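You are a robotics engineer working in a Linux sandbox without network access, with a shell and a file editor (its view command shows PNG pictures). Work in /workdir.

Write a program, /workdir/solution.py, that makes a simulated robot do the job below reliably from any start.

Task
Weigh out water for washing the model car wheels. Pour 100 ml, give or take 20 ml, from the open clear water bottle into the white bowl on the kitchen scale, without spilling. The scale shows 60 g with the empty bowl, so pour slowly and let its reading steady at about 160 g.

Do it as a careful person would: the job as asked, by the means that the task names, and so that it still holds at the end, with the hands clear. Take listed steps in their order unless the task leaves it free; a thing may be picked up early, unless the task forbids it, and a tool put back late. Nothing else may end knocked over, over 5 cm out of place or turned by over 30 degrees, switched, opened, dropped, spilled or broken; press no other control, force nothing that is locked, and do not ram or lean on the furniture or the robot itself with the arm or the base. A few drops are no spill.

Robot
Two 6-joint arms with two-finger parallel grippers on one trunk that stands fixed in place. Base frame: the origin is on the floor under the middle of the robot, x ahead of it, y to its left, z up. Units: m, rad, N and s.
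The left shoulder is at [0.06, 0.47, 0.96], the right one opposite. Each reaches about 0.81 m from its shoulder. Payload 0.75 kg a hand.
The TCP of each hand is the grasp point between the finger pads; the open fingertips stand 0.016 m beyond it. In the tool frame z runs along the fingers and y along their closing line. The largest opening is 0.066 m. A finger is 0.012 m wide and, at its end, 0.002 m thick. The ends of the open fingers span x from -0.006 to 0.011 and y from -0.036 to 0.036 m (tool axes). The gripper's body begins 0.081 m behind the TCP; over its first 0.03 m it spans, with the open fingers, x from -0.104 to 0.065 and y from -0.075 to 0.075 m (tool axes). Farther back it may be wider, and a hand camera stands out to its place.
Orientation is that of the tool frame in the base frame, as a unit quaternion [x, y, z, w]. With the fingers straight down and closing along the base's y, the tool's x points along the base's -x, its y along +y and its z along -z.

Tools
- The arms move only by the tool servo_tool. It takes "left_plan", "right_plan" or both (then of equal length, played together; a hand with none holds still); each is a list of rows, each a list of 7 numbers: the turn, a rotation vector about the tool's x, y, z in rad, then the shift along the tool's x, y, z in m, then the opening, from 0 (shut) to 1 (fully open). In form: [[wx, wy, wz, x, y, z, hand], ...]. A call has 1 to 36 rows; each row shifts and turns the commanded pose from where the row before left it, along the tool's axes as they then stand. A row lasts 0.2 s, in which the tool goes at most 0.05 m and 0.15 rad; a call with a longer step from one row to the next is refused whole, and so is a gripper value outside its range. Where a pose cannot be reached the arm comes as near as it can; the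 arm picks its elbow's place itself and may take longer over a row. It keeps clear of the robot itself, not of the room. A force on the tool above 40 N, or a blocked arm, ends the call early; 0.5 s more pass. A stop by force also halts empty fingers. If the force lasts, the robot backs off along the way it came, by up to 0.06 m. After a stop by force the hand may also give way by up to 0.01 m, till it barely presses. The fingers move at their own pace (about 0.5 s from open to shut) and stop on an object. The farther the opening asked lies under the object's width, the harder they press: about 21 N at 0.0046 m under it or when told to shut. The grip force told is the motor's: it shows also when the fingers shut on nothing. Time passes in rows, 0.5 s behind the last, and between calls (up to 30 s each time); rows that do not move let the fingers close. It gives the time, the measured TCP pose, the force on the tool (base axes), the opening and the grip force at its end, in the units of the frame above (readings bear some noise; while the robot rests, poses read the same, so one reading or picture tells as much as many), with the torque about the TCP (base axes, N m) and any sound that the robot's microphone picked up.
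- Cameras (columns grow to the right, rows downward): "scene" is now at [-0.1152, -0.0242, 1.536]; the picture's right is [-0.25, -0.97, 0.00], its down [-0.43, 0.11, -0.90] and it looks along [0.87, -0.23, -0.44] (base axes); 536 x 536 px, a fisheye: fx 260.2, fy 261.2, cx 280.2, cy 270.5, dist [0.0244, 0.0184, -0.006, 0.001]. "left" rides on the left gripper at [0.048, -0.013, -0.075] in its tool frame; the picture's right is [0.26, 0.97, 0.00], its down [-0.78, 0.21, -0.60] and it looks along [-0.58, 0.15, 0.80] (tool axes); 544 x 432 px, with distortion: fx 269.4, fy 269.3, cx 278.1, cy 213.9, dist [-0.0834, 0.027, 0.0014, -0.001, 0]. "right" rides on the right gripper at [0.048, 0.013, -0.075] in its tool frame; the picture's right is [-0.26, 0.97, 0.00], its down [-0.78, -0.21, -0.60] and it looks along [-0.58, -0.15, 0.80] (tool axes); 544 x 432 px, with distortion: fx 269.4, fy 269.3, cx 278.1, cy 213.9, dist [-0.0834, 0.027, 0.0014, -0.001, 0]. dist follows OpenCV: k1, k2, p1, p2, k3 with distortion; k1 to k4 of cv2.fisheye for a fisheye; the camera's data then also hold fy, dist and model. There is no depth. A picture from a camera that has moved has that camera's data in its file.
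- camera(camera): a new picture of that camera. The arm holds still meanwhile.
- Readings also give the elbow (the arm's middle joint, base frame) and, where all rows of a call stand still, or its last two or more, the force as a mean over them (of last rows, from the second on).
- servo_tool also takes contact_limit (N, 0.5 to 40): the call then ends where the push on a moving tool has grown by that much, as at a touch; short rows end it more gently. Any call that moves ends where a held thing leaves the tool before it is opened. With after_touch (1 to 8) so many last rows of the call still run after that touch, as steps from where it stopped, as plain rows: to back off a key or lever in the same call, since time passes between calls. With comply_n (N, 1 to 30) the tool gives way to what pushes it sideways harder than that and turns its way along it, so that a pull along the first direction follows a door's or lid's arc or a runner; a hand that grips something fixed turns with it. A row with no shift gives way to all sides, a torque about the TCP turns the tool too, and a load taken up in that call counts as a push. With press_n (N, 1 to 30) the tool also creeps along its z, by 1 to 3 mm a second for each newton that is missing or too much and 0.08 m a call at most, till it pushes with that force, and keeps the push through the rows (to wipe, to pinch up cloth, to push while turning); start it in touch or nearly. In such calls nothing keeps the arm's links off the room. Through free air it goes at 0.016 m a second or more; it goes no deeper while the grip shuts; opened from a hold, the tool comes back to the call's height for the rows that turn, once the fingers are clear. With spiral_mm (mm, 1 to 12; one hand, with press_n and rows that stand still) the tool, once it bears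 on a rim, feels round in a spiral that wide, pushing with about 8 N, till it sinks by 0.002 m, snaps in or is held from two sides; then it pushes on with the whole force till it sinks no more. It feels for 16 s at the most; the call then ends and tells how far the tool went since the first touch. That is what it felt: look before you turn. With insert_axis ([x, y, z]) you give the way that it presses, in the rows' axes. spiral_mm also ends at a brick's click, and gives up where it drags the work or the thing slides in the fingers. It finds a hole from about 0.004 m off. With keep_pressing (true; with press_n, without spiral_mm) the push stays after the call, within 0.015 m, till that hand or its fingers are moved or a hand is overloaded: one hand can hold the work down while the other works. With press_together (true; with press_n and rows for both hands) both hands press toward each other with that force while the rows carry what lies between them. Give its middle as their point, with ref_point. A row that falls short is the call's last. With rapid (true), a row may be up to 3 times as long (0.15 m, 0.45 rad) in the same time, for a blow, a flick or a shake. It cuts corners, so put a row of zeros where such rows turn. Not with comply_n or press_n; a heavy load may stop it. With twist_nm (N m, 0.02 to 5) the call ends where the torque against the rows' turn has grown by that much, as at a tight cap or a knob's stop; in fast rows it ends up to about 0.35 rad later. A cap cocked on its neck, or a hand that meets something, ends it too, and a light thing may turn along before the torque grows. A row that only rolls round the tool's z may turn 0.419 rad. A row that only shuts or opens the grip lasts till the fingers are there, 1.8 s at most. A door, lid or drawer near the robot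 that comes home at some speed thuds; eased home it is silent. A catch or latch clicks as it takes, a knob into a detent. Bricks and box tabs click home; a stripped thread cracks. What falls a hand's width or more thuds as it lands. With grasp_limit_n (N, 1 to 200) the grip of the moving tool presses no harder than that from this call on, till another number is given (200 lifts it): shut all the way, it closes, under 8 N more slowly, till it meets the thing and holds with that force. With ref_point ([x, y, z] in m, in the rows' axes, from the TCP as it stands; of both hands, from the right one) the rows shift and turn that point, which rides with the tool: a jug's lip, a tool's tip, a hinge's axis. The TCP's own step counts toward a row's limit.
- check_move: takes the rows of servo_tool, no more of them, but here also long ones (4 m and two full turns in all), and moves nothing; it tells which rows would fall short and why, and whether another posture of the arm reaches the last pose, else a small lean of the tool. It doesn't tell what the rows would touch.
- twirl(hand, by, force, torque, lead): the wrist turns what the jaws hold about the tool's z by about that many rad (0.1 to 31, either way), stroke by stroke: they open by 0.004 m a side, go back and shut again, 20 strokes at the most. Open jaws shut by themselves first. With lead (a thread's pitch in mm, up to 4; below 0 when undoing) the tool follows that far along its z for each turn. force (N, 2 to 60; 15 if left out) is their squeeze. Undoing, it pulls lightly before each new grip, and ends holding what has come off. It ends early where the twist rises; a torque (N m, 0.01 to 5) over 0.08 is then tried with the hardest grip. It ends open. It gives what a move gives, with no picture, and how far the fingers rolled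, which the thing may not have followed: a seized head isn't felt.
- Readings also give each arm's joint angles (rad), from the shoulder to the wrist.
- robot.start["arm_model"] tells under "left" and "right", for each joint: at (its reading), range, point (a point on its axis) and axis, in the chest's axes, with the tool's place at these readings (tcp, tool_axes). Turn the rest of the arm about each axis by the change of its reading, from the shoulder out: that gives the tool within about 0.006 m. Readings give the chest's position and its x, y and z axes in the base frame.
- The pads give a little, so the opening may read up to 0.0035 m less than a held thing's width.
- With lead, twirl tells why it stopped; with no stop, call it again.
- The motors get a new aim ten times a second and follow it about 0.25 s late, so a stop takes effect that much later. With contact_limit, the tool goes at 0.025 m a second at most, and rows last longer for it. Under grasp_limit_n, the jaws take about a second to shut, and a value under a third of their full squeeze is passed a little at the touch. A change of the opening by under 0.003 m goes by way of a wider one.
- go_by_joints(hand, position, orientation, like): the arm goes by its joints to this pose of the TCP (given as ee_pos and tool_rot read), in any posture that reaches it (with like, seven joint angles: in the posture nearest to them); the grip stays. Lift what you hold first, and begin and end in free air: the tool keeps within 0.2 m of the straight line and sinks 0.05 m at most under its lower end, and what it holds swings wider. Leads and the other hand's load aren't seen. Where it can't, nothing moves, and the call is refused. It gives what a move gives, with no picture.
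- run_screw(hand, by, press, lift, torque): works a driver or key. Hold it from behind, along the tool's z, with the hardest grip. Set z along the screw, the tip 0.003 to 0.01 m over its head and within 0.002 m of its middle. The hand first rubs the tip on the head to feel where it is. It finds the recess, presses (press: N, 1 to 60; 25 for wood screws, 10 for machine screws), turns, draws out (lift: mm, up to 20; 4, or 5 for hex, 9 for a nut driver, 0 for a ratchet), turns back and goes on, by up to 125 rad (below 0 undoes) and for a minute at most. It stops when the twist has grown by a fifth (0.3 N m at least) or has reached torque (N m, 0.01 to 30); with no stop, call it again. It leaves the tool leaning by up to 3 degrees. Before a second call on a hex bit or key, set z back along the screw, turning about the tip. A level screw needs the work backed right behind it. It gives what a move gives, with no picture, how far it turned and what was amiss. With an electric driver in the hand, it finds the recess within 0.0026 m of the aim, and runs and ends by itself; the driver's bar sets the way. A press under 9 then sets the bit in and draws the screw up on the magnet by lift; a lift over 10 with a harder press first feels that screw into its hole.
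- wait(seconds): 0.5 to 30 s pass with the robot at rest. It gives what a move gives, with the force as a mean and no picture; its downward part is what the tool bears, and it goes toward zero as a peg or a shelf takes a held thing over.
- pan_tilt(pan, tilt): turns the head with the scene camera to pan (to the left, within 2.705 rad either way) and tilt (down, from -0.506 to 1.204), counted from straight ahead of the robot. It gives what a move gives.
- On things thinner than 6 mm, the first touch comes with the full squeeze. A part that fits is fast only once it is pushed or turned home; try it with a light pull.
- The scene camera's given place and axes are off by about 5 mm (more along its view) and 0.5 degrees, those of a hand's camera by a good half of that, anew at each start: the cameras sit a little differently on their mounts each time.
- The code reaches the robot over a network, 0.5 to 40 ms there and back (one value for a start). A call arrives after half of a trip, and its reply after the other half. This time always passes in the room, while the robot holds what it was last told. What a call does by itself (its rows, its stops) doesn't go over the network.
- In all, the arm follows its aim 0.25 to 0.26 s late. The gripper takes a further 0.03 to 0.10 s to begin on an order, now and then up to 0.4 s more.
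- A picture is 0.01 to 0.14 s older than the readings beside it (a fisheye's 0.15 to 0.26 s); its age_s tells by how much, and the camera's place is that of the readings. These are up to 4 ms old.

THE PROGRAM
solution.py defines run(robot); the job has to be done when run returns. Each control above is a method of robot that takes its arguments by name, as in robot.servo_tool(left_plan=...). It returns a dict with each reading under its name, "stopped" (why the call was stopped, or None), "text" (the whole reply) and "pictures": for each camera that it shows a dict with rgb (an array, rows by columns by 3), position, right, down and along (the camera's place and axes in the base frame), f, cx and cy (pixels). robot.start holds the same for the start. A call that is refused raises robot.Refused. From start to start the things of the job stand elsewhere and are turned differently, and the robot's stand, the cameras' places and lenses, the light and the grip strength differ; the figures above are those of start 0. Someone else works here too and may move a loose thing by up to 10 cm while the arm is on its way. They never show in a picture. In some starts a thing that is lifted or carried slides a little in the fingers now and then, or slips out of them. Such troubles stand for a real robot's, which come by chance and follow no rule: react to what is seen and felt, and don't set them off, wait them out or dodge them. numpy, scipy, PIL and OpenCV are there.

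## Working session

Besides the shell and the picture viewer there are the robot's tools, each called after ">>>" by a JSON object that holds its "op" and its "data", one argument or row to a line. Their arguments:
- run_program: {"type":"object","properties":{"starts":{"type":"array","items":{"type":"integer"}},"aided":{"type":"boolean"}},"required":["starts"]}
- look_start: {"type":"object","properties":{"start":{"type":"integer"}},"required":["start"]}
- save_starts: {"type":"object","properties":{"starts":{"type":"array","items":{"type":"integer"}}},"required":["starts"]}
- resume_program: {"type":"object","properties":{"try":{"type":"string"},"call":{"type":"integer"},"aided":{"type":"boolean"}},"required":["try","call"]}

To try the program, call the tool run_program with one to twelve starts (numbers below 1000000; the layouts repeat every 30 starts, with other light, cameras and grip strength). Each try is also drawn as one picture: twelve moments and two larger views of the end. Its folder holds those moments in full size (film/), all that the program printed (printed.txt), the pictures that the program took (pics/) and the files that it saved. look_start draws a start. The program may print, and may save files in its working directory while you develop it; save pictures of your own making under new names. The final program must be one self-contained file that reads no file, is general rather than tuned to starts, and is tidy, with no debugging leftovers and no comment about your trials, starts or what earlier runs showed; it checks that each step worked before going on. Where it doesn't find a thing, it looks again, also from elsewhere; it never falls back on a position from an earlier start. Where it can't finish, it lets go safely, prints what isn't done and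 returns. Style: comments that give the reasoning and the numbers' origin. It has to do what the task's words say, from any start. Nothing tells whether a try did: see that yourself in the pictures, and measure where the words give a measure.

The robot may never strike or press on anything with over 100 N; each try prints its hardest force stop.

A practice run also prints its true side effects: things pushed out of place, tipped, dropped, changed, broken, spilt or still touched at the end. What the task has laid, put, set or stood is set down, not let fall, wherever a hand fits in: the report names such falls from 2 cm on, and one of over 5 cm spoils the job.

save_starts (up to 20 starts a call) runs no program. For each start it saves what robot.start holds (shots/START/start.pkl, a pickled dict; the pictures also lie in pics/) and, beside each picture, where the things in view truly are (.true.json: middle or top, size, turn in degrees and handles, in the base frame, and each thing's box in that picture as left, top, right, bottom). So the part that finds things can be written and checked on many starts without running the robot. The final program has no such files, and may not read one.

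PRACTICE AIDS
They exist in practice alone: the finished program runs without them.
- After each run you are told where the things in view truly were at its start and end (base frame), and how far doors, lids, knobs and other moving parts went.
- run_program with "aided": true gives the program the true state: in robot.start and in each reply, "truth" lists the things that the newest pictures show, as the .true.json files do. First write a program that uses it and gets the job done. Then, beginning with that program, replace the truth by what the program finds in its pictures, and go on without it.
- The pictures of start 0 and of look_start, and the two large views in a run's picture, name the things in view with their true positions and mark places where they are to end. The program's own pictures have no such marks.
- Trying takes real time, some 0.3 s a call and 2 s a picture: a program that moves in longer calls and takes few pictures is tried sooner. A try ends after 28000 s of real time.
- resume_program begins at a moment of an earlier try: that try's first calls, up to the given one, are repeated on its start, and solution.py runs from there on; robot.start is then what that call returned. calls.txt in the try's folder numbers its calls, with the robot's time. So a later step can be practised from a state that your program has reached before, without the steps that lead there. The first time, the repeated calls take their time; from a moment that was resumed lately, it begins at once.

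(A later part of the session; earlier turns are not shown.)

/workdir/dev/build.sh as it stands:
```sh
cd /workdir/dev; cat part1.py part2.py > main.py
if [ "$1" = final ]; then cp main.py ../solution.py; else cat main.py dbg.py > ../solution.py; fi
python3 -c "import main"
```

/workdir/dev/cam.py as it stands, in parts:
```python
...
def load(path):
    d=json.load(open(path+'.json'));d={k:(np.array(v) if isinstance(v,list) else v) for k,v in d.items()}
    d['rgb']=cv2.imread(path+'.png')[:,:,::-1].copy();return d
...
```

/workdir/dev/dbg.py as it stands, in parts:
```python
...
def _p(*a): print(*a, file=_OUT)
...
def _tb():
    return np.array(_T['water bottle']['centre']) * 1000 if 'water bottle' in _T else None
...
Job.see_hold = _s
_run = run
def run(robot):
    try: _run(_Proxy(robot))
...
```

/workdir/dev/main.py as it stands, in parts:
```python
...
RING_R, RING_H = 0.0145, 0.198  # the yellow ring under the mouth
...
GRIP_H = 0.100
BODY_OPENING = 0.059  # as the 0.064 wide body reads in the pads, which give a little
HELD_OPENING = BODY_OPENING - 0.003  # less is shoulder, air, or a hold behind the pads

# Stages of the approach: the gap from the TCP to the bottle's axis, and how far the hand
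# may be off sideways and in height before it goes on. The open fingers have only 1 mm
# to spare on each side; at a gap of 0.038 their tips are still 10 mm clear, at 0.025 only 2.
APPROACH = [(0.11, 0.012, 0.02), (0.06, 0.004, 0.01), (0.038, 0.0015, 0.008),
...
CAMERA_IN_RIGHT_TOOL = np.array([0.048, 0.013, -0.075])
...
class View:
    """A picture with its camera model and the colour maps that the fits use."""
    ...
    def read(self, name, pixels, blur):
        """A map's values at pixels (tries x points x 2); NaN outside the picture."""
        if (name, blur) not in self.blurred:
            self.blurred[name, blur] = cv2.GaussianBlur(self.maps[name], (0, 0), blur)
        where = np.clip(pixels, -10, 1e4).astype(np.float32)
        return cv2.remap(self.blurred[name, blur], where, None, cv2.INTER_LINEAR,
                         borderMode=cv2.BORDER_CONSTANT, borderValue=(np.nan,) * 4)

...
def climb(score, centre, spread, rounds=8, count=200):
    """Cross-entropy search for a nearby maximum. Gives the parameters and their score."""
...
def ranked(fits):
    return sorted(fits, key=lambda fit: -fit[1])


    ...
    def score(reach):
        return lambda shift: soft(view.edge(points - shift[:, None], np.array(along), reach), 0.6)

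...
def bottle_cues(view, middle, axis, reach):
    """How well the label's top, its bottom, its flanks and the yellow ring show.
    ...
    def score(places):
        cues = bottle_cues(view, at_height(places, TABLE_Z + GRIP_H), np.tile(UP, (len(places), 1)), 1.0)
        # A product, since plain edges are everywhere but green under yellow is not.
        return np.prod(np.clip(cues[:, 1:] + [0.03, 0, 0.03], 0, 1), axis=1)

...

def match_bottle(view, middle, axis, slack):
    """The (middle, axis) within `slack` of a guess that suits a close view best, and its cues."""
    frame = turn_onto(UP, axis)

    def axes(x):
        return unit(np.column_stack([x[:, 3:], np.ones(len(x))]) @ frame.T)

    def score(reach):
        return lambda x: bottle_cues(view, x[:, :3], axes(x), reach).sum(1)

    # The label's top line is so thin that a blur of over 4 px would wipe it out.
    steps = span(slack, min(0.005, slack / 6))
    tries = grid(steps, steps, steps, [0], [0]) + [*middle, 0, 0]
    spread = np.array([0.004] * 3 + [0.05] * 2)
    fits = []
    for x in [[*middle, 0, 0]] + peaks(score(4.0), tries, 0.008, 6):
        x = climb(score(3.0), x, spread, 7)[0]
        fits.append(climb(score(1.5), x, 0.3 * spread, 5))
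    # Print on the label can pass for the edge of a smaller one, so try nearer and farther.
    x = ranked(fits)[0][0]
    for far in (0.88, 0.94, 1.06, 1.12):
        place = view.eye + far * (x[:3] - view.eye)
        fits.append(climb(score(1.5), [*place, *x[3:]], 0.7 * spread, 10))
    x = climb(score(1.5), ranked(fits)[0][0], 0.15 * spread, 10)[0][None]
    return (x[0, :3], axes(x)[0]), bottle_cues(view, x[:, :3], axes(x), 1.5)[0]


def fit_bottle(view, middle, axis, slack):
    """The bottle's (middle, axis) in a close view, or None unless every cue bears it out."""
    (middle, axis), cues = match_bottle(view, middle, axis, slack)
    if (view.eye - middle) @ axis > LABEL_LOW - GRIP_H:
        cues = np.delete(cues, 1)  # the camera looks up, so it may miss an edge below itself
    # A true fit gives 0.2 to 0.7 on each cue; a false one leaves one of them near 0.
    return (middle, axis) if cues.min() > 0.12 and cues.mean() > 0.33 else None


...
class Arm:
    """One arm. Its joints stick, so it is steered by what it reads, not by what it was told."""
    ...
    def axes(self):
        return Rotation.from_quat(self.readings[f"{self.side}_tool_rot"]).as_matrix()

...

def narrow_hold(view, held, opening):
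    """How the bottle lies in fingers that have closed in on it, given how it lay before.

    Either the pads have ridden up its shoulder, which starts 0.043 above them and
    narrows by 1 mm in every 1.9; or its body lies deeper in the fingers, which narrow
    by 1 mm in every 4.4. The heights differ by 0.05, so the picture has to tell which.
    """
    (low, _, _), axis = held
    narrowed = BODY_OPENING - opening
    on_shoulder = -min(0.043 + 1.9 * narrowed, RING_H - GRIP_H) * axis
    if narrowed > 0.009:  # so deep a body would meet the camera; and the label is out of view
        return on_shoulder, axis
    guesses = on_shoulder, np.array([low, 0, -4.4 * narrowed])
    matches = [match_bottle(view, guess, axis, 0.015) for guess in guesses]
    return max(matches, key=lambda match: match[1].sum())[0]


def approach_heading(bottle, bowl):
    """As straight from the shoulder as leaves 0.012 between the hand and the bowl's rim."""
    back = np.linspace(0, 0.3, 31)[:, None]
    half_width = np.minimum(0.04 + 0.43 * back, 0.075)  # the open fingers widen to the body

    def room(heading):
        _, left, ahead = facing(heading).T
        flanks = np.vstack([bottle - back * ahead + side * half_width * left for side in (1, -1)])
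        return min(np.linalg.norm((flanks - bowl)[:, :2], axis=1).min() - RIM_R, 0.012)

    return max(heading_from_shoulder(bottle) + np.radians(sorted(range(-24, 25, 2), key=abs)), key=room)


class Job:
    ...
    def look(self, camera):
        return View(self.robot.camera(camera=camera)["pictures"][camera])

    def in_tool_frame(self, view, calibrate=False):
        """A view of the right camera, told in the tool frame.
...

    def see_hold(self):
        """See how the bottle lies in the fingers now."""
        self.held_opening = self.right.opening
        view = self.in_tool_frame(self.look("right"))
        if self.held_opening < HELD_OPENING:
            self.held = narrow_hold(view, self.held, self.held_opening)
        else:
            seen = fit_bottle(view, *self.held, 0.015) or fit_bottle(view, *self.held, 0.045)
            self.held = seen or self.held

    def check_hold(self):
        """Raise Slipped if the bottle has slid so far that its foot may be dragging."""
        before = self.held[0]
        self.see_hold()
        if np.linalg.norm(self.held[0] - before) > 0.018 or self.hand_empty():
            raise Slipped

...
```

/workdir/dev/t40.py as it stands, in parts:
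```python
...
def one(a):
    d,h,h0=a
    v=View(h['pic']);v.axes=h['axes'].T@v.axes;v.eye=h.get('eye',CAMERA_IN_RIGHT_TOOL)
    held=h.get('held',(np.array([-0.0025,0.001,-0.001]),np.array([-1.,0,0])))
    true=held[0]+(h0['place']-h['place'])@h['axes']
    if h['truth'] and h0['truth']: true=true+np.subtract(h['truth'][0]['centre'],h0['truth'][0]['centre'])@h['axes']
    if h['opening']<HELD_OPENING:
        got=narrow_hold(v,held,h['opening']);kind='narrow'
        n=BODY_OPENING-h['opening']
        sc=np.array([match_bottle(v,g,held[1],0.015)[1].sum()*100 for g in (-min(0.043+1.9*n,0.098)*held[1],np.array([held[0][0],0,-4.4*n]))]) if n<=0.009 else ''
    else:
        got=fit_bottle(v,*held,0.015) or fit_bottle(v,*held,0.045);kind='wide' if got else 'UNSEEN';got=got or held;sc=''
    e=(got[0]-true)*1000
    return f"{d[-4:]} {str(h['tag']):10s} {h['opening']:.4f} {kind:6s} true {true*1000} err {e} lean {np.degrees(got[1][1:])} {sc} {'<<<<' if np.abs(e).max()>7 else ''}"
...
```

```bash
cd /workdir/dev; python3 - <<'E'
s=open('part2.py').read()
a=s.index('def narrow_hold('); b=s.index('def approach_heading(')
s=s[:a]+'''def bottle_in_fingers(view, before, opening):
    """The held bottle's (middle, axis) in a tool-frame view, given how it lay before.

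    Fingers that have closed in mean one of two things. Either the pads have ridden up the
    shoulder, which starts 0.042 above them and narrows by 1 mm in every 1.45; or the body
    lies deeper in the fingers, which narrow by 1 mm in every 4.4. The bottle's height
    differs by 0.05 between the two, so the picture has to tell which it is.
    """
    middle, axis = before
    narrowed = BODY_OPENING - opening
    on_shoulder = -min(0.042 + 1.45 * narrowed, RING_H - GRIP_H) * axis
    if narrowed > 0.009:  # too narrow for the body, which would by then have met the camera
        return on_shoulder, axis
    if opening > HELD_OPENING:
        return (fit_bottle(view, middle, axis, 0.015) or fit_bottle(view, middle, axis, 0.045)
                or fit_bottle(view, on_shoulder, axis, 0.015) or before)
    # The one hold hides the label and the other the ring, so here the best match counts.
    deeper = [np.array([middle[0] + slide, 0, -4.4 * narrowed]) for slide in (0, 0.012, 0.024)]
    matches = [match_bottle(view, guess, axis, 0.015) for guess in (on_shoulder, *deeper)]
    return max(matches, key=lambda match: match[1].sum())[0]


'''+s[b:]
a=s.index('    def see_hold(self):'); b=s.index('    def check_hold(self):')
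s=s[:a]+'''    def see_hold(self):
        """See how the bottle lies in the fingers now."""
        self.held_opening = self.right.opening
        self.held = bottle_in_fingers(self.in_tool_frame(self.look("right")), self.held, self.held_opening)

'''+s[b:]
open('part2.py','w').write(s)
t=open('t40.py').read()
a=t.index("    if h['opening']<HELD_OPENING:"); b=t.index("    e=(got")
t=t[:a]+"    got=bottle_in_fingers(v,held,h['opening']);kind='UNSEEN' if got is held else '';sc=''\n"+t[b:]
open('t40.py','w').write(t)
E
cat part1.py part2.py > main.py; OMP_NUM_THREADS=1 timeout 560 python3 t40.py '029_*' '030_*' > t40.log; wc -l t40.log; grep '<<<<\|UNSEEN' t40.log
python3 - <<'E'
import re,numpy as np
e=np.array([[float(x) for x in re.search(r'err \[(.*?)\]',l).group(1).split()] for l in open('/workdir/dev/t40.log')])
print(np.abs(e).max(0), np.percentile(np.abs(e),95,axis=0))
import sys;sys.path.insert(0,'/workdir/dev')
from main import *
import json,time
cam=np.array([[-0.26,0.97,0.0],[-0.78,-0.21,-0.60],[-0.58,-0.15,0.80]]).T
import glob
j0=json.load(open('/workdir/runs/024_start1027/pics/000_right.json'))
for f,op in [('/workdir/runs/025_start1027/pics/149_right.png',.0554)]+[(g,.0552) for g in sorted(glob.glob('/workdir/runs/02[67]_start1027/pics/*_right.png'))]:
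    j=dict(j0);j.update(json.load(open(f[:-3]+'json')));j.setdefault('f',j.get('fx'))
    v=View(dict(j,rgb=np.ascontiguousarray(cv2.imread(f)[...,::-1])));v.axes=Rotation.from_matrix(cam).as_matrix();v.eye=CAMERA_IN_RIGHT_TOOL
    t=time.process_time();o=bottle_in_fingers(v,(np.array([-.001,0,-.006]),np.array([-1.,0,0])),op)
    print(f[14:],(o[0]*1000).round(1),np.degrees(o[1][1:]).round(1),round(time.process_time()-t,1),'s')
E
```

```text
139 t40.log
1001 (-10, -26) 0.0521        true [-12.  -0. -26.] err [ 21. -10.  13.] lean [-14.  25.]  <<<<
1008 (50, -10)  0.0544        true [ 49.   1. -11.] err [-12.  -4.  20.] lean [  1. -12.]  <<<<
1016 (50, -10)  0.0521        true [49.  3. -7.] err [-51.  -7.  29.] lean [ 1. -1.]  <<<<
1023 (-10, -26) 0.0524        true [-14.   0. -25.] err [14.  2. 10.] lean [ 1. 19.]  <<<<
[51. 10. 29.] [2.  4.1 4.1]
025_start1027/pics/149_right.png [  2.9   1.7 -11.1] [-0.2 -8.3] 3.3 s
026_start1027/pics/154_right.png [  2.9   1.5 -11. ] [-0.1 -8. ] 3.4 s
027_start1027/pics/160_right.png [  5.    1.6 -12.9] [ 0.5 -9.6] 3.3 s
```

```bash
cd /workdir/dev; python3 - <<'E'
def sub(path, old, new):
    s=open(path).read(); assert s.count(old)==1,(path,old,s.count(old)); open(path,'w').write(s.replace(old,new))
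sub('part1.py','''HELD_OPENING = BODY_OPENING - 0.003  # less is shoulder, air, or a hold behind the pads
''','''HELD_OPENING = BODY_OPENING - 0.003  # less is shoulder, air, or a hold behind the pads
# Measured by gripping at different places: the shoulder starts so far over the grip, and the
# opening narrows by 1 mm for so many mm up the shoulder, or so many mm deeper in the fingers.
SHOULDER_RISE, UP_PER_NARROWING, DEEP_PER_NARROWING = 0.042, 1.45, 4.4
''')
s=open('part2.py').read()
a=s.index('def bottle_in_fingers('); b=s.index('def approach_heading(')
s=s[:a]+'''def bottle_in_fingers(view, before, opening):
    """The held bottle's (middle, axis) in a tool-frame view, given how it lay before.

    Fingers that have closed in mean one of two things: the pads have ridden up the
    shoulder, or the body lies deeper between them. The bottle's height differs by
    0.05 between the two, so the picture has to tell which it is.
    """
    middle, axis = before
    narrowed = BODY_OPENING - opening
    on_shoulder = -min(SHOULDER_RISE + UP_PER_NARROWING * narrowed, RING_H - GRIP_H) * axis
    if narrowed > 0.009:  # too narrow for the body, which would by then have met the camera
        return on_shoulder, axis
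    if opening > HELD_OPENING:
        return (fit_bottle(view, middle, axis, 0.015) or fit_bottle(view, middle, axis, 0.045)
                or fit_bottle(view, on_shoulder, axis, 0.015) or before)

    # The one hold hides the label and the other the ring, so no match can show every cue.
    # But a true one explains the opening to 1.5 mm, and a false one misses it by over 3.
    def merit(match):
        ((low, _, ahead), _), cues = match
        explained = max(low - SHOULDER_RISE, 0) / UP_PER_NARROWING + max(-ahead, 0) / DEEP_PER_NARROWING
        return cues.sum() - ((explained - narrowed) / 0.003) ** 2

    deeper = [np.array([middle[0] + slide, 0, -DEEP_PER_NARROWING * narrowed]) for slide in (0, 0.012, 0.024)]
    return max((match_bottle(view, guess, axis, 0.015) for guess in (on_shoulder, *deeper)), key=merit)[0]


'''+s[b:]
open('part2.py','w').write(s)
E
cat part1.py part2.py > main.py; awk '{ if (length($0)>m) m=length($0) } END {print m}' final_073808.py; awk 'length($0)>105 {print FILENAME": "FNR": "length($0)}' main.py; OMP_NUM_THREADS=1 timeout 560 python3 t40.py '029_*' '030_*' > t40.log; wc -l t40.log; grep '<<<<\|UNSEEN' t40.log
python3 - <<'E'
import re,numpy as np
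L=list(open('/workdir/dev/t40.log'))
g=lambda k,l:[float(x) for x in re.search(k+r' \[(.*?)\]',l).group(1).split()]
e=np.array([g('err',l) for l in L]);t=np.array([g('true',l) for l in L]);op=np.array([float(re.search(r' (0\.0\d\d\d) ',l).group(1)) for l in L])
print(np.abs(e).max(0), np.percentile(np.abs(e),95,axis=0))
m=(op<0.056)&(op>0.05);x=(t+e)[m]
r=np.maximum(x[:,0]-42,0)/1.45+np.maximum(-x[:,2],0)/4.4-(59-op[m]*1000);print(m.sum(),np.sort(np.abs(r))[-8:].round(1))
E
```

```text
123
main.py: 52: 123
main.py: 53: 123
main.py: 54: 123
main.py: 55: 123
main.py: 56: 123
main.py: 57: 123
main.py: 58: 123
main.py: 59: 123
main.py: 60: 123
main.py: 61: 123
main.py: 62: 123
main.py: 63: 123
main.py: 64: 123
main.py: 65: 123
main.py: 66: 123
main.py: 67: 123
main.py: 68: 123
main.py: 578: 110
main.py: 579: 106
main.py: 778: 107
139 t40.log
1008 (50, -10)  0.0544        true [ 49.   1. -11.] err [-42.  -1.   5.] lean [-3.  8.]  <<<<
[42.  6.  6.] [2. 4. 4.]
83 [1.4 1.6 1.7 1.7 1.7 1.7 2.  3.2]
```

```bash
cd /workdir/dev; python3 - <<'E'
def sub(path, old, new):
    s=open(path).read(); assert s.count(old)==1,(path,old,s.count(old)); open(path,'w').write(s.replace(old,new))
sub('part1.py','''def match_bottle(view, middle, axis, slack):
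    """The (middle, axis) within `slack` of a guess that suits a close view best, and its cues."""
''','''def match_bottle(view, middle, axis, slack, doubt=lambda middles: 0):
    """The (middle, axis) within `slack` of a guess that suits a close view best, and its score."""
''')
sub('part1.py','''        return lambda x: bottle_cues(view, x[:, :3], axes(x), reach).sum(1)
''','''        return lambda x: bottle_cues(view, x[:, :3], axes(x), reach).sum(1) - doubt(x[:, :3])
''')
sub('part1.py','''    x = climb(score(1.5), ranked(fits)[0][0], 0.15 * spread, 10)[0][None]
    return (x[0, :3], axes(x)[0]), bottle_cues(view, x[:, :3], axes(x), 1.5)[0]
''','''    x, quality = climb(score(1.5), ranked(fits)[0][0], 0.15 * spread, 10)
    return (x[:3], axes(x[None])[0]), quality
''')
sub('part1.py','''    (middle, axis), cues = match_bottle(view, middle, axis, slack)
''','''    middle, axis = match_bottle(view, middle, axis, slack)[0]
    cues = bottle_cues(view, middle[None], axis[None], 1.5)[0]
''')
s=open('part2.py').read()
a=s.index('    # The one hold hides the label'); b=s.index('def approach_heading(')
s=s[:a]+'''    # The one hold hides the label and the other the ring, so no match can show every cue.
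    # But a true one explains the opening to 2 mm, which false ones do not.
    def doubt(middles):
        up, deep = np.maximum(middles[:, 0] - SHOULDER_RISE, 0), np.maximum(-middles[:, 2], 0)
        return ((up / UP_PER_NARROWING + deep / DEEP_PER_NARROWING - narrowed) / 0.003) ** 2

    deeper = [[middle[0] + slide, 0, -DEEP_PER_NARROWING * narrowed] for slide in (0, 0.012, 0.024)]
    return ranked([match_bottle(view, guess, axis, 0.015, doubt) for guess in (on_shoulder, *deeper)])[0][0]


'''+s[b:]
open('part2.py','w').write(s)
sub('part2.py','''        self.held = bottle_in_fingers(self.in_tool_frame(self.look("right")), self.held, self.held_opening)
''','''        view = self.in_tool_frame(self.look("right"))
        self.held = bottle_in_fingers(view, self.held, self.held_opening)
''')
E
cat part1.py part2.py > main.py; sed -n '/^def climb/,/^def at_height/p' main.py; OMP_NUM_THREADS=1 timeout 560 python3 t40.py '029_*' '030_*' > t40.log; wc -l t40.log; grep '<<<<\|UNSEEN' t40.log
python3 - <<'E'
import re,numpy as np
L=list(open('/workdir/dev/t40.log'))
g=lambda k,l:[float(x) for x in re.search(k+r' \[(.*?)\]',l).group(1).split()]
e=np.array([g('err',l) for l in L])
print(np.abs(e).max(0), np.percentile(np.abs(e),95,axis=0))
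E
```

```text
def climb(score, centre, spread, rounds=8, count=200):
    """Cross-entropy search for a nearby maximum. Gives the parameters and their score."""
    rng = np.random.default_rng(0)
    best, cov = np.array(centre, float), np.diag(np.square(spread))
    for _ in range(rounds):
        tries = rng.multivariate_normal(centre, cov, count)
        tries[0] = best
        scores = score(tries)
        elite = tries[np.argsort(-scores)[:count // 10]]
        best, centre, cov = elite[0], elite.mean(0), 0.8 * np.cov(elite.T) + 0.2 * cov
    return best, scores.max()


def ranked(fits):
    return sorted(fits, key=lambda fit: -fit[1])


def at_height(places, z):
139 t40.log
[6. 5. 5.] [2. 4. 4.]
```

```bash
cd /workdir/dev; python3 - <<'E'
s=open('dbg.py').read()
if 'RELEASE' not in s:
    s=s.replace("_run = run\n","""_gr = Arm.grip
def _grip(s, shut):
    if not shut and s.shut:
        t = _T.get('water bottle', {})
        _p('RELEASE', len(_LOG) - 1, 'open', s.opening, 'true', _tb(), 'tilt', t.get('tilt'), t.get('foot_top_z'))
    _gr(s, shut)
Arm.grip = _grip
_run = run
""")
    open('dbg.py','w').write(s)
E
sh build.sh
```

```text
(no output)
```

>>> {"op": "run_program", "data": {
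  "starts": [1027,1000,1003,1004,1007,1009,1011,1019],
  "aided": true
}}

```text
start 1027: the program ran to its end; ended at 138 s after 160 calls; force stops 0; side effects: none; picture: runs/031_start1027/film.png
truly, at the start (base frame, m): water bottle middle [0.663, -0.148, 0.906], turned -177.0 degrees; wash bowl middle [0.619, 0.011, 0.849], turned -135.0 degrees; kitchen scale tare button middle [0.585, -0.101, 0.819], slid to -0.0 (shut 0.0, open 0.002); kitchen scale middle [0.607, -0.001, 0.809], turned -45.0 degrees
truly, at the end (base frame, m): water bottle middle [0.665, -0.15, 0.906], turned 179.0 degrees; wash bowl middle [0.619, 0.011, 0.849], turned -135.0 degrees; kitchen scale tare button middle [0.585, -0.101, 0.819], slid to -0.0 (shut 0.0, open 0.002); kitchen scale middle [0.607, -0.001, 0.809], turned -45.0 degrees; soldering station heat dial middle [0.826, -0.15, 0.887], turned to 0.0 degrees (shut 0.0, open 270.0)
truly, parts that move: kitchen scale tare button slides from 0 (shut) to 2 (open) mm: -0 at the start, -0 to -0 on the way, -0 at the end; soldering station heat dial turns from 0 (shut) to 270 (open) degrees: 0 at the start, 0 to 0 on the way, 0 at the end
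The scale has steadied at 165 g: 105 ml are in the bowl.

start 1000: the program ran to its end; ended at 147 s after 169 calls; force stops 0; side effects: none; picture: runs/031_start1000/film.png
truly, at the start (base frame, m): water bottle middle [0.617, -0.192, 0.906], turned -45.0 degrees; wash bowl middle [0.549, 0.011, 0.849], turned -135.0 degrees; kitchen scale middle [0.536, -0.001, 0.809], turned -45.0 degrees; soldering iron cord middle [0.699, -0.246, 0.808]
truly, at the end (base frame, m): water bottle middle [0.617, -0.193, 0.906], turned -47.0 degrees; wash bowl middle [0.549, 0.011, 0.849], turned -135.0 degrees; kitchen scale tare button middle [0.514, -0.101, 0.819], slid to -0.0 (shut 0.0, open 0.002); soldering station heat dial middle [0.755, -0.15, 0.887], turned to 0.0 degrees (shut 0.0, open 270.0); kitchen scale middle [0.536, -0.001, 0.809], turned -45.0 degrees; soldering station middle [0.791, -0.157, 0.84], turned -45.0 degrees; lid middle [0.813, -0.389, 0.806], turned -135.0 degrees
truly, parts that move: soldering station heat dial turns from 0 (shut) to 270 (open) degrees: 0 at the start, 0 to 0 on the way, 0 at the end; top sideboard drawer slides from 0 (shut) to 308 (open) mm: 0 at the start, 0 to 0 on the way, 0 at the end; kitchen scale tare button slides from 0 (shut) to 2 (open) mm: -0 at the start, -0 to -0 on the way, -0 at the end
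The scale has steadied at 167 g: 107 ml are in the bowl.

start 1003: the program ran to its end; ended at 160 s after 187 calls; force stops 0; side effects: none; picture: runs/031_start1003/film.png
truly, at the start (base frame, m): water bottle middle [0.593, -0.146, 0.906], turned -125.0 degrees; wash bowl middle [0.584, 0.047, 0.849], turned -135.0 degrees; kitchen scale middle [0.571, 0.034, 0.809], turned -45.0 degrees; kitchen scale tare button middle [0.549, -0.066, 0.819], slid to -0.0 (shut 0.0, open 0.002)
truly, at the end (base frame, m): water bottle middle [0.594, -0.144, 0.906], turned -124.0 degrees; wash bowl middle [0.584, 0.047, 0.849], turned -135.0 degrees; kitchen scale tare button middle [0.549, -0.066, 0.819], slid to -0.0 (shut 0.0, open 0.002); kitchen scale middle [0.571, 0.034, 0.809], turned -45.0 degrees
truly, parts that move: kitchen scale tare button slides from 0 (shut) to 2 (open) mm: -0 at the start, -0 to -0 on the way, -0 at the end; soldering station heat dial turns from 0 (shut) to 270 (open) degrees: 0 at the start, 0 to 0 on the way, 0 at the end
The scale has steadied at 156 g: 96 ml are in the bowl.

start 1004: the program ran to its end; ended at 138 s after 161 calls; force stops 0; side effects: none; picture: runs/031_start1004/film.png
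truly, at the start (base frame, m): water bottle middle [0.602, -0.119, 0.906], turned -45.0 degrees; wash bowl middle [0.549, 0.011, 0.849], turned -135.0 degrees; kitchen scale middle [0.536, -0.001, 0.809], turned -45.0 degrees; kitchen scale tare button middle [0.514, -0.101, 0.819], slid to -0.0 (shut 0.0, open 0.002)
truly, at the end (base frame, m): water bottle middle [0.602, -0.12, 0.906], turned -45.0 degrees; wash bowl middle [0.549, 0.011, 0.849], turned -135.0 degrees; kitchen scale tare button middle [0.514, -0.101, 0.819], slid to -0.0 (shut 0.0, open 0.002); soldering iron cord middle [0.699, -0.246, 0.808]; soldering station heat dial middle [0.755, -0.15, 0.887], turned to 0.0 degrees (shut 0.0, open 270.0); kitchen scale middle [0.536, -0.001, 0.809], turned -45.0 degrees; lid middle [0.813, -0.389, 0.806], turned -135.0 degrees; soldering station middle [0.791, -0.157, 0.84], turned -45.0 degrees
truly, parts that move: kitchen scale tare button slides from 0 (shut) to 2 (open) mm: -0 at the start, -0 to -0 on the way, -0 at the end; soldering station heat dial turns from 0 (shut) to 270 (open) degrees: 0 at the start, 0 to 0 on the way, 0 at the end
The scale has steadied at 154 g: 94 ml are in the bowl.

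start 1007: the program ran to its end; ended at 154 s after 177 calls; force stops 0; side effects: none; picture: runs/031_start1007/film.png
truly, at the start (base frame, m): water bottle middle [0.633, -0.115, 0.906], turned -43.0 degrees; wash bowl middle [0.584, 0.047, 0.849], turned -135.0 degrees; kitchen scale middle [0.571, 0.034, 0.809], turned -45.0 degrees; kitchen scale tare button middle [0.549, -0.066, 0.819], slid to -0.0 (shut 0.0, open 0.002)
truly, at the end (base frame, m): water bottle middle [0.631, -0.115, 0.906], turned -42.0 degrees; wash bowl middle [0.584, 0.047, 0.849], turned -135.0 degrees; kitchen scale tare button middle [0.549, -0.066, 0.819], slid to -0.0 (shut 0.0, open 0.002); kitchen scale middle [0.571, 0.034, 0.809], turned -45.0 degrees; soldering station heat dial middle [0.791, -0.115, 0.887], turned to 0.0 degrees (shut 0.0, open 270.0)
truly, parts that move: kitchen scale tare button slides from 0 (shut) to 2 (open) mm: -0 at the start, -0 to -0 on the way, -0 at the end; soldering station heat dial turns from 0 (shut) to 270 (open) degrees: 0 at the start, 0 to 0 on the way, 0 at the end
The scale has steadied at 160 g: 100 ml are in the bowl.

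start 1009: the program ran to its end; ended at 144 s after 169 calls; force stops 0; side effects: none; picture: runs/031_start1009/film.png
truly, at the start (base frame, m): water bottle middle [0.605, -0.134, 0.906], turned 65.0 degrees; wash bowl middle [0.584, 0.047, 0.849], turned -135.0 degrees; kitchen scale tare button middle [0.549, -0.066, 0.819], slid to -0.0 (shut 0.0, open 0.002); kitchen scale middle [0.571, 0.034, 0.809], turned -45.0 degrees
truly, at the end (base frame, m): water bottle middle [0.607, -0.132, 0.906], turned 65.0 degrees; wash bowl middle [0.584, 0.047, 0.849], turned -135.0 degrees; kitchen scale tare button middle [0.549, -0.066, 0.819], slid to -0.0 (shut 0.0, open 0.002); kitchen scale middle [0.571, 0.034, 0.809], turned -45.0 degrees; soldering station heat dial middle [0.791, -0.115, 0.887], turned to 0.0 degrees (shut 0.0, open 270.0)
truly, parts that move: kitchen scale tare button slides from 0 (shut) to 2 (open) mm: -0 at the start, -0 to -0 on the way, -0 at the end; soldering station heat dial turns from 0 (shut) to 270 (open) degrees: 0 at the start, 0 to 0 on the way, 0 at the end
The scale has steadied at 159 g: 99 ml are in the bowl.

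start 1011: the program ran to its end; ended at 389 s after 373 calls; force stops 0; side effects: none; picture: runs/031_start1011/film.png
truly, at the start (base frame, m): water bottle middle [0.666, -0.082, 0.906], turned -29.0 degrees; wash bowl middle [0.549, 0.011, 0.849], turned -135.0 degrees; kitchen scale tare button middle [0.514, -0.101, 0.819], slid to -0.0 (shut 0.0, open 0.002); kitchen scale middle [0.536, -0.001, 0.809], turned -45.0 degrees
truly, at the end (base frame, m): water bottle middle [0.668, -0.082, 0.906], turned -30.0 degrees; wash bowl middle [0.549, 0.011, 0.849], turned -135.0 degrees; kitchen scale tare button middle [0.514, -0.101, 0.819], slid to -0.0 (shut 0.0, open 0.002); soldering iron cord middle [0.699, -0.246, 0.808]; soldering station heat dial middle [0.755, -0.15, 0.887], turned to 0.0 degrees (shut 0.0, open 270.0); kitchen scale middle [0.536, -0.001, 0.809], turned -45.0 degrees; soldering station middle [0.791, -0.157, 0.84], turned -45.0 degrees
truly, parts that move: kitchen scale tare button slides from 0 (shut) to 2 (open) mm: -0 at the start, -0 to -0 on the way, -0 at the end; soldering station heat dial turns from 0 (shut) to 270 (open) degrees: 0 at the start, 0 to 0 on the way, 0 at the end
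The scale has steadied at 161 g: 101 ml are in the bowl.

start 1019: the program ran to its end; ended at 139 s after 160 calls; force stops 0; side effects: none; picture: runs/031_start1019/film.png
truly, at the start (base frame, m): water bottle middle [0.648, -0.101, 0.906], turned -19.0 degrees; wash bowl middle [0.584, 0.047, 0.849], turned -135.0 degrees; kitchen scale tare button middle [0.549, -0.066, 0.819], slid to -0.0 (shut 0.0, open 0.002); kitchen scale middle [0.571, 0.034, 0.809], turned -45.0 degrees
truly, at the end (base frame, m): water bottle middle [0.648, -0.1, 0.906], turned -15.0 degrees; wash bowl middle [0.584, 0.047, 0.849], turned -135.0 degrees; kitchen scale tare button middle [0.549, -0.066, 0.819], slid to -0.0 (shut 0.0, open 0.002); soldering iron cord middle [0.735, -0.21, 0.808]; kitchen scale middle [0.571, 0.034, 0.809], turned -45.0 degrees; soldering station heat dial middle [0.791, -0.115, 0.887], turned to 0.0 degrees (shut 0.0, open 270.0)
truly, parts that move: kitchen scale tare button slides from 0 (shut) to 2 (open) mm: -0 at the start, -0 to -0 on the way, -0 at the end; soldering station heat dial turns from 0 (shut) to 270 (open) degrees: 0 at the start, 0 to 0 on the way, 0 at the end
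The scale has steadied at 156 g: 96 ml are in the bowl.
```

```bash
cd /workdir; for d in runs/031_*; do echo "== $d"; cat $d/printed.txt; grep 'RELEASE\| hold \|Slipped\|STOPPED\|SOUND\|MOVED\|Trouble' $d/debug.txt | cut -c1-190; done
```

```text
== runs/031_start1000
The scale has steadied at 167 g: 107 ml are in the bowl.
    52 hold  [-2.1 -0.5  0.2] -> [ 2.4 -0.3 -0.4] [ 0.3 -2.1] open 0.0582 tilt 68.0 true [ 597. -109.  934.]
RELEASE 160 open 0.0584 true [ 618. -194.  907.] tilt 1 [0.8, 1.014]
== runs/031_start1003
The scale has steadied at 156 g: 96 ml are in the bowl.
RELEASE 179 open 0.0573 true [ 594. -145.  907.] tilt 0 [0.8, 1.013]
== runs/031_start1004
The scale has steadied at 154 g: 94 ml are in the bowl.
RELEASE 151 open 0.0583 true [ 603. -121.  907.] tilt 1 [0.8, 1.014]
== runs/031_start1007
The scale has steadied at 160 g: 100 ml are in the bowl.
RELEASE 167 open 0.0584 true [ 632. -116.  907.] tilt 1 [0.8, 1.014]
== runs/031_start1009
The scale has steadied at 159 g: 99 ml are in the bowl.
    150 hold  [-2.4  0.1  0.2] -> [-0.3  0.2 -7.1] [ 0.3 -4.4] open 0.0569 tilt -0.0 true [ 614. -106.  938.]
RELEASE 161 open 0.0568 true [ 606. -134.  907.] tilt 1 [0.8, 1.014]
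== runs/031_start1011
The scale has steadied at 161 g: 101 ml are in the bowl.
    45 hold  [-1.2 -0.2 -0.4] -> [18.6 -0.6  1.9] [ 0.6 -4. ] open 0.0584 tilt 0.0 true [666. -81. 907.]
 45 t= 53.0 carry Slipped()
RELEASE 46 open 0.0584 true [666. -81. 907.] tilt 2 [0.8, 1.015]
    97 hold  [-2.4 -0.3  0.7] -> [20.1  0.1  1.1] [ 0.1 -2.7] open 0.0598 tilt -0.0 true [667. -77. 907.]
 97 t=113.3 carry Slipped()
RELEASE 98 open 0.0598 true [667. -77. 907.] tilt 1 [0.8, 1.014]
    141 hold  [-1.6 -0.4 -0.2] -> [17.2  0.1 -2.5] [-0.3 -1.5] open 0.0603 tilt -0.0 true [665. -74. 907.]
141 t=168.2 carry Slipped()
RELEASE 142 open 0.0603 true [666. -76. 907.] tilt 1 [0.8, 1.014]
    187 hold  [ 0.  -0.1 -0.2] -> [22.5 -0.6 -0.3] [ 0.6 -1.2] open 0.0579 tilt -0.0 true [663. -74. 907.]
187 t=224.7 carry Slipped()
RELEASE 188 open 0.0579 true [663. -74. 907.] tilt 1 [0.8, 1.014]
    239 hold  [ 0.1 -0.2 -0.2] -> [ 2.5 -0.4 -5.7] [-0.  -4.3] open 0.0572 tilt -0.0 true [629. -96. 939.]
    350 hold  [ 2.6 -0.2 -5.8] -> [ 7.8 -0.5 -9.6] [ 0.4 -2.9] open 0.056 tilt 1.0 true [ 599. -113.  938.]
RELEASE 363 open 0.056 true [668. -83. 907.] tilt 1 [0.8, 1.014]
== runs/031_start1019
The scale has steadied at 156 g: 96 ml are in the bowl.
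RELEASE 151 open 0.0585 true [ 649. -101.  907.] tilt 1 [0.8, 1.014]
== runs/031_start1027
The scale has steadied at 165 g: 105 ml are in the bowl.
    48 hold  [-1.2  0.1  0.1] -> [ 0.3  0.1 -3.7] [ 0.2 -2.6] open 0.058 tilt -1.0 true [ 652. -122.  965.]
RELEASE 150 open 0.0574 true [ 664. -150.  907.] tilt 1 [0.8, 1.014]
```

```bash
cd /workdir/dev; md5sum ../solution.py main.py final_073808.py; sh build.sh final; md5sum ../solution.py; cd ..; echo; grep -v 'sight_bottle' runs/031_start1011/debug.txt | cut -c1-230; echo ======; grep -v 'sight_bottle' runs/031_start1027/debug.txt | cut -c1-230
```

```text
2e515b65c877be8e592d8ba3447cacc5  ../solution.py
750e4704d741d45543180e2263602535  main.py
073808303ea0c6c9fdbf251f8b9261bb  final_073808.py
750e4704d741d45543180e2263602535  ../solution.py

  6 t=  7.2 find_things ('scene', 0.0) [674.  -84.6 900. ] true [666. -82. 906.] -29.0 bowl [556.1  12.8 879. ]
 29 t= 36.7 approach True camera y [-0.3 -0.2 -0.3 -0.2 -0.3]
 31 t= 39.1 take_bottle True heading 34.0 err [ 3.8  0.9 -3.4] offset [-11.7  11.   -3.6] held [-1.5 -0.4 -0.1] true [666. -82. 907.] -29.0
 38 t= 45.7 watch_scale [557.9  12.1 879. ] [-15.1 -12.8   4.1] [-1.8  1.5  0. ] [-75.1 -68.2] [-1.8  1.  -0.9]
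 41 t= 48.7 weigh 60
    45 hold  [-1.2 -0.2 -0.4] -> [18.6 -0.6  1.9] [ 0.6 -4. ] open 0.0584 tilt 0.0 true [666. -81. 907.]
 45 t= 53.0 carry Slipped()
RELEASE 46 open 0.0584 true [666. -81. 907.] tilt 2 [0.8, 1.015]
 50 t= 62.9 let_go [667. -79. 906.] -26.0
 57 t= 71.7 find_things ('scene', 0.0) [673.6 -81.7 900. ] true [667. -79. 906.] -26.0 bowl [557.5  12.9 879. ]
 82 t= 99.7 approach True camera y [-0.3 -0.2 -0.3 -0.2 -0.3 -0.3 -0.2 -0.3]
 84 t=102.0 take_bottle True heading 36.0 err [ 3.6  1.1 -3.1] offset [-9.8 11.1 -3.1] held [-2.3 -0.2  0.7] true [668. -79. 907.] -26.0
 90 t=106.7 watch_scale [557.7  12.6 879. ] [ -8.  -10.6  -0.4] [0.4 1.9 0. ] [-82.  -68.4] [-4.   0.4  4.2]
 93 t=110.0 weigh 60
    97 hold  [-2.4 -0.3  0.7] -> [20.1  0.1  1.1] [ 0.1 -2.7] open 0.0598 tilt -0.0 true [667. -77. 907.]
 97 t=113.3 carry Slipped()
RELEASE 98 open 0.0598 true [667. -77. 907.] tilt 1 [0.8, 1.014]
102 t=123.0 let_go [668. -75. 906.] -24.0
109 t=131.9 find_things ('scene', 0.0) [674.4 -78.2 900. ] true [668. -75. 906.] -24.0 bowl [557.9  12.1 879. ]
125 t=153.2 approach True camera y [-0.3 -0.2 -0.3 -0.2 -0.3 -0.3 -0.2 -0.3 -0.2 -0.3 -0.3]
127 t=155.4 take_bottle True heading 39.0 err [ 3.5  1.3 -3.2] offset [-10.2  11.   -3.5] held [-1.5 -0.3 -0.2] true [668. -76. 907.] -25.0
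134 t=161.8 watch_scale [557.4  12.6 879. ] [-15.  -13.5   4.1] [-1.6  1.4  0. ] [-74.8 -67.3] [-2.6  0.8  2.4]
137 t=164.8 weigh 60
    141 hold  [-1.6 -0.4 -0.2] -> [17.2  0.1 -2.5] [-0.3 -1.5] open 0.0603 tilt -0.0 true [665. -74. 907.]
141 t=168.2 carry Slipped()
RELEASE 142 open 0.0603 true [666. -76. 907.] tilt 1 [0.8, 1.014]
146 t=177.8 let_go [665. -74. 906.] -24.0
153 t=186.6 find_things ('scene', 0.0) [671.4 -77.6 900. ] true [665. -74. 906.] -24.0 bowl [557.7  12.1 879. ]
171 t=209.5 approach True camera y [-0.3 -0.2 -0.3 -0.2 -0.3 -0.3 -0.2 -0.3 -0.2 -0.3 -0.3 -0.3 -0.2 -0.3]
173 t=211.8 take_bottle True heading 41.0 err [ 3.5  1.3 -3.2] offset [-10.5  11.9  -3.9] held [-0.2 -0.3 -0. ] true [665. -74. 907.] -24.0
180 t=218.1 watch_scale [557.5  12.7 879. ] [-14.9 -13.4   4.2] [-1.4  1.4  0. ] [-75.2 -67. ] [-1.9  0.5 -4.9]
183 t=220.9 weigh 60
    187 hold  [ 0.  -0.1 -0.2] -> [22.5 -0.6 -0.3] [ 0.6 -1.2] open 0.0579 tilt -0.0 true [663. -74. 907.]
187 t=224.7 carry Slipped()
RELEASE 188 open 0.0579 true [663. -74. 907.] tilt 1 [0.8, 1.014]
192 t=234.4 let_go [662. -73. 906.] -22.0
198 t=242.5 find_things ('scene', 0.0) [668.6 -75.8 900. ] true [662. -73. 906.] -22.0 bowl [557.5  12.1 879. ]
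215 t=265.2 approach True camera y [-0.3 -0.2 -0.3 -0.2 -0.3 -0.3 -0.2 -0.3 -0.2 -0.3 -0.3 -0.3 -0.2 -0.3 -0.3 -0.3 -0.3]
217 t=267.5 take_bottle True heading 43.0 err [ 3.4  1.6 -2.7] offset [-10.5  11.2  -4.3] held [-0.  -0.3  0. ] true [662. -72. 907.] -22.0
224 t=274.2 watch_scale [559.7  11.4 879. ] [-17.5 -12.5   4.5] [-1.6  1.4  0. ] [-74.7 -66.6] [-2.3  0.3  2.3]
227 t=277.1 weigh 60
235 t=284.1 carry [ 0.2 -0.2 -0.2] [ 1.  -1.4] open 0.0585 mid [668.2 -75.8 933. ] true [662. -73. 940.] F [  1.7   0.8 -11.2]
    239 hold  [ 0.1 -0.2 -0.2] -> [ 2.5 -0.4 -5.7] [-0.  -4.3] open 0.0572 tilt -0.0 true [629. -96. 939.]
243 t=292.1 carry [ 2.6 -0.4 -5.8] [-0.  -4.2] open 0.0572 mid [ 610.1 -112.3  936.9] true [ 604. -112.  942.] F [ 17.2  11.8 -13.1]
251 t=303.5 carry [ 2.5 -0.4 -5.7] [-0.  -4.4] open 0.0573 mid [ 619.  -110.4  934.1] true [ 611. -105.  935.] F [-14.1 -10.    4.1]
252 t=303.5 mouth_miss 67.0 [1.4 3. ] true miss [ 5.4  0.4 -1.6]
253 t=303.5 mouth_miss 67.0 [1.3 3.1] true miss [ 5.4  0.4 -1.6]
341 t=347.9 pour_a_while 0.2:60 0.2:60 -0.1:60 -0.0:60 0.1:60 0.1:60 0.0:60 0.1:60 -0.5:60 -0.4:60 67.4:60 70.1:60 73.2:60 76.2:60 77.0:60 77.7:60 78.4:60 79.2:60 79.8:60 80.5:60 81.1:60 81.8:60 82.5:60 83.5:60 84.3:60 85.2:60 85.
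344 t=350.3 weigh 161
348 t=353.5 carry [ 2.6 -0.2 -5.8] [ 0.  -4.3] open 0.0576 mid [ 610.6 -114.8  939.4] true [ 602. -109.  940.] F [ 14.3  10.  -13.9]
    350 hold  [ 2.6 -0.2 -5.8] -> [ 7.8 -0.5 -9.6] [ 0.4 -2.9] open 0.056 tilt 1.0 true [ 599. -113.  938.]
358 t=366.9 carry [ 7.9 -0.5 -9.6] [ 0.3 -2.9] open 0.056 mid [673.2 -85.7 934.2] true [667. -82. 940.] F [-20.6 -12.5   3.7]
362 t=370.9 carry [ 7.9 -0.4 -9.7] [ 0.3 -2.9] open 0.056 mid [674.2 -86.2 901.3] true [668. -83. 907.] F [-11.1  -8.5   5. ]
RELEASE 363 open 0.056 true [668. -83. 907.] tilt 1 [0.8, 1.014]
367 t=380.6 let_go [668. -82. 906.] -30.0
373 t=388.8 find_things ('scene', 0.0) [673.8 -84.3 900. ] true [668. -82. 906.] -30.0 bowl [562.    9.4 879. ]
======
  6 t=  7.0 find_things ('scene', 0.0) [ 662.7 -143.5  900. ] true [ 663. -148.  906.] -177.0 bowl [621.  16. 879.]
 27 t= 34.2 approach True camera y [-1.1 -1.1 -1.1 -1.1 -1.1]
 29 t= 36.6 take_bottle True heading 28.0 err [1.  2.  3.9] offset [  6.1 -25.3   4.1] held [-1.5  0.1  0.5] true [ 662. -147.  907.] -177.0
 35 t= 42.1 watch_scale [616.9  11.7 879. ] [12.  -3.2 -7. ] [4.3 0.4 0. ] [-74.7 -76. ] [-3.6  0.   0.9]
 38 t= 45.7 weigh 60
 44 t= 51.3 carry [-1.4  0.   0.2] [-0.3 -0.8] open 0.0586 mid [ 662.8 -143.7  931.9] true [ 662. -147.  938.] F [ 15.9   6.4 -12.2]
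    48 hold  [-1.2  0.1  0.1] -> [ 0.3  0.1 -3.7] [ 0.2 -2.6] open 0.058 tilt -1.0 true [ 652. -122.  965.]
 50 t= 57.2 carry [ 0.3  0.1 -3.7] [ 0.2 -2.6] open 0.0573 mid [ 653.4 -118.   936.5] true [ 654. -121.  947.] F [-16.8 -11.6   2.7]
 53 t= 62.7 mouth_miss 67.0 [-5.  -3.7] true miss [-0.1 -3.4  4.1]
 54 t= 62.7 mouth_miss 67.0 [-4.8 -3.8] true miss [-0.1 -3.4  4.1]
136 t=104.2 pour_a_while 0.3:60 0.3:60 67.3:60 70.4:60 73.5:60 76.6:60 77.3:60 78.0:60 78.6:60 79.4:60 80.1:60 80.8:60 81.4:60 82.5:60 83.0:60 83.9:60 84.5:60 85.1:61 86.0:66 86.3:78 86.3:85 86.3:90 86.3:94 86.5:98 86.8:102 87.6:1
139 t=106.7 weigh 165
145 t=115.5 carry [ 0.3  0.  -4.7] [ 0.2 -3.6] open 0.0574 mid [ 661.8 -144.8  936.3] true [ 662. -149.  943.] F [ 16.8   8.5 -12. ]
149 t=120.2 carry [ 0.3  0.  -4.7] [ 0.1 -3.6] open 0.0574 mid [ 663.2 -145.9  899.7] true [ 664. -150.  907.] F [-16.   -8.5   7.1]
RELEASE 150 open 0.0574 true [ 664. -150.  907.] tilt 1 [0.8, 1.014]
154 t=130.2 let_go [ 665. -150.  906.] 179.0
160 t=137.8 find_things ('scene', 0.0) [ 661.6 -144.6  900. ] true [ 665. -150.  906.] 179.0 bowl [615.9  11.1 879. ]
```

```bash
cd /workdir/dev; python3 - <<'E'
import pickle,numpy as np
np.set_printoptions(precision=0,suppress=True,linewidth=200)
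for name,rngs in (('1011',[(38,47),(90,99),(134,143),(180,189),(228,242)]),('1027',[(34,54),(132,151)])):
    L=pickle.load(open(f'/workdir/runs/031_start{name}/log2.pkl','rb'));print('==',name)
    for a,b in rngs:
        for i in range(a,b):
            tag,kw,q=L[i]
            t=[t for t in q.get('truth',[]) if t['name']=='water bottle']
            if tag=='servo_tool' and 'right_plan' in kw:
                print(i,'move',np.array(kw['right_plan'])[:,3:6].sum(0)*1000,'pos',np.array(q['right_ee_pos'])*1000,'open',q['right_opening'],'grip',q['right_grip_force'],'F',q['right_contact_force'])
            elif tag=='camera' and kw['camera']=='right' and t: print(i,'      true',np.array(t[0]['centre'])*1000,t[0].get('tilt'))
        print()
E
```

```text
== 1011
42 move [-17.  -1.  -0.] pos [662. -73. 895.] open 0.0585 grip 28.4 F [17.9, 10.8, -9.6]
43       true [666. -82. 906.] 0
44 move [-35.  -3.  -0.] pos [662. -73. 916.] open 0.0584 grip 29.2 F [20.8, 13.5, -10.8]
45       true [666. -81. 907.] 2
46       true [666. -81. 907.] 2

94 move [-17.  -1.  -0.] pos [663. -70. 894.] open 0.0587 grip 28.2 F [15.7, 9.9, -8.5]
95       true [668. -78. 907.] 0
96 move [-35.  -2.  -1.] pos [662. -69. 916.] open 0.0598 grip 28.2 F [14.2, 9.4, -9.7]
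97       true [667. -77. 907.] 1
98       true [667. -77. 907.] 1

138 move [-17.  -1.  -0.] pos [664. -66. 895.] open 0.0583 grip 28.8 F [15.9, 9.5, -7.7]
139       true [669. -75. 907.] 0
140 move [-35.  -2.  -1.] pos [663. -65. 916.] open 0.0603 grip 0.1 F [16.2, 10.7, -10.5]
141       true [665. -74. 907.] 1
142       true [666. -76. 907.] 1

184 move [-18.  -1.  -0.] pos [661. -65. 896.] open 0.0586 grip 28.3 F [15.0, 8.6, -8.0]
185       true [665. -73. 907.] 0
186 move [-36.  -2.  -1.] pos [660. -65. 919.] open 0.0579 grip 29.2 F [15.4, 9.9, -12.0]
187       true [663. -74. 907.] 1
188       true [663. -74. 907.] 1

228 move [-18.  -1.  -0.] pos [658. -64. 896.] open 0.0585 grip 28.1 F [16.8, 9.6, -7.9]
229       true [663. -71. 907.] 0
230 move [-35.  -2.  -1.] pos [656. -65. 910.] open 0.0585 grip 28.3 F [20.6, 12.6, -15.0]
231       true [660. -72. 921.] 1
232 move [-21.  -2.   1.] pos [657. -64. 925.] open 0.0585 grip 27.6 F [8.2, 4.6, -13.9]
233       true [661. -72. 936.] 0
234 move [-6. -1.  1.] pos [658. -64. 929.] open 0.0585 grip 28.3 F [1.7, 0.8, -11.2]
235       true [662. -73. 940.] 1
236 move [ -0.   2. -17.] pos [646. -73. 936.] open 0.0585 grip 28.3 F [21.3, 12.7, -12.6]
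237       true [650. -82. 946.] 2
238 move [  6.   2. -20.] pos [629. -84. 932.] open 0.0572 grip 24.7 F [20.2, 12.7, -13.2]
239       true [629. -96. 939.] 4
240 move [ -1.  -0. -12.] pos [620. -90. 934.] open 0.0572 grip 24.3 F [18.5, 12.1, -12.7]
241       true [ 620. -103.  941.] 5

== 1027
39 move [-18.  -1.   0.] pos [ 670. -169.  903.] open 0.0585 grip 32.1 F [14.6, 7.2, -8.7]
40       true [ 663. -146.  907.] 0
41 move [-35.  -1.   0.] pos [ 669. -169.  923.] open 0.0586 grip 32.0 F [17.7, 8.9, -13.8]
42       true [ 662. -147.  927.] 1
43 move [-15.  -1.   1.] pos [ 669. -169.  935.] open 0.0586 grip 31.2 F [15.9, 6.4, -12.2]
44       true [ 662. -147.  938.] 1
45 move [-2. 13.  1.] pos [ 662. -157.  941.] open 0.0584 grip 31.7 F [-5.3, -4.4, -6.1]
46       true [ 656. -134.  946.] 2
47 move [ 3. 13.  2.] pos [ 661. -143.  959.] open 0.058 grip 28.7 F [-16.1, -12.3, 2.9]
48       true [ 652. -122.  965.] 6
49 move [20.  0.  2.] pos [ 663. -142.  941.] open 0.0573 grip 28.6 F [-16.8, -11.6, 2.7]
50       true [ 654. -121.  947.] 4
51 move [0. 0. 0.] pos [ 665. -141.  942.] open 0.0573 grip 28.4 F [-4.0, -2.8, 1.0]
52       true [ 654. -115.  944.] 68

133 move [0. 0. 0.] pos [ 665. -140.  938.] open 0.0573 grip 28.5 F [-0.3, -0.1, -0.6]
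135 move [0. 0. 0.] pos [ 665. -141.  938.] open 0.0573 grip 28.6 F [-12.0, -6.6, 0.2]
136       true [ 655. -115.  940.] 69
140 move [0. 0. 0.] pos [ 665. -141.  938.] open 0.0574 grip 27.6 F [0.5, 0.0, -0.6]
141       true [ 655. -120.  944.] 5
142 move [ -0. -13.   1.] pos [ 670. -151.  919.] open 0.0574 grip 27.6 F [16.9, 11.4, -13.1]
143       true [ 659. -131.  923.] 2
144 move [-20. -16.  -3.] pos [ 672. -168.  940.] open 0.0574 grip 28.1 F [16.8, 8.5, -12.0]
145       true [ 662. -149.  943.] 0
146 move [19.  1.  1.] pos [ 672. -170.  945.] open 0.0574 grip 27.7 F [-0.3, -1.2, 2.2]
147       true [ 662. -151.  948.] 2
148 move [43.  4.  3.] pos [ 674. -169.  904.] open 0.0574 grip 27.9 F [-16.0, -8.5, 7.1]
149       true [ 664. -150.  907.] 1
150       true [ 664. -150.  907.] 1
```

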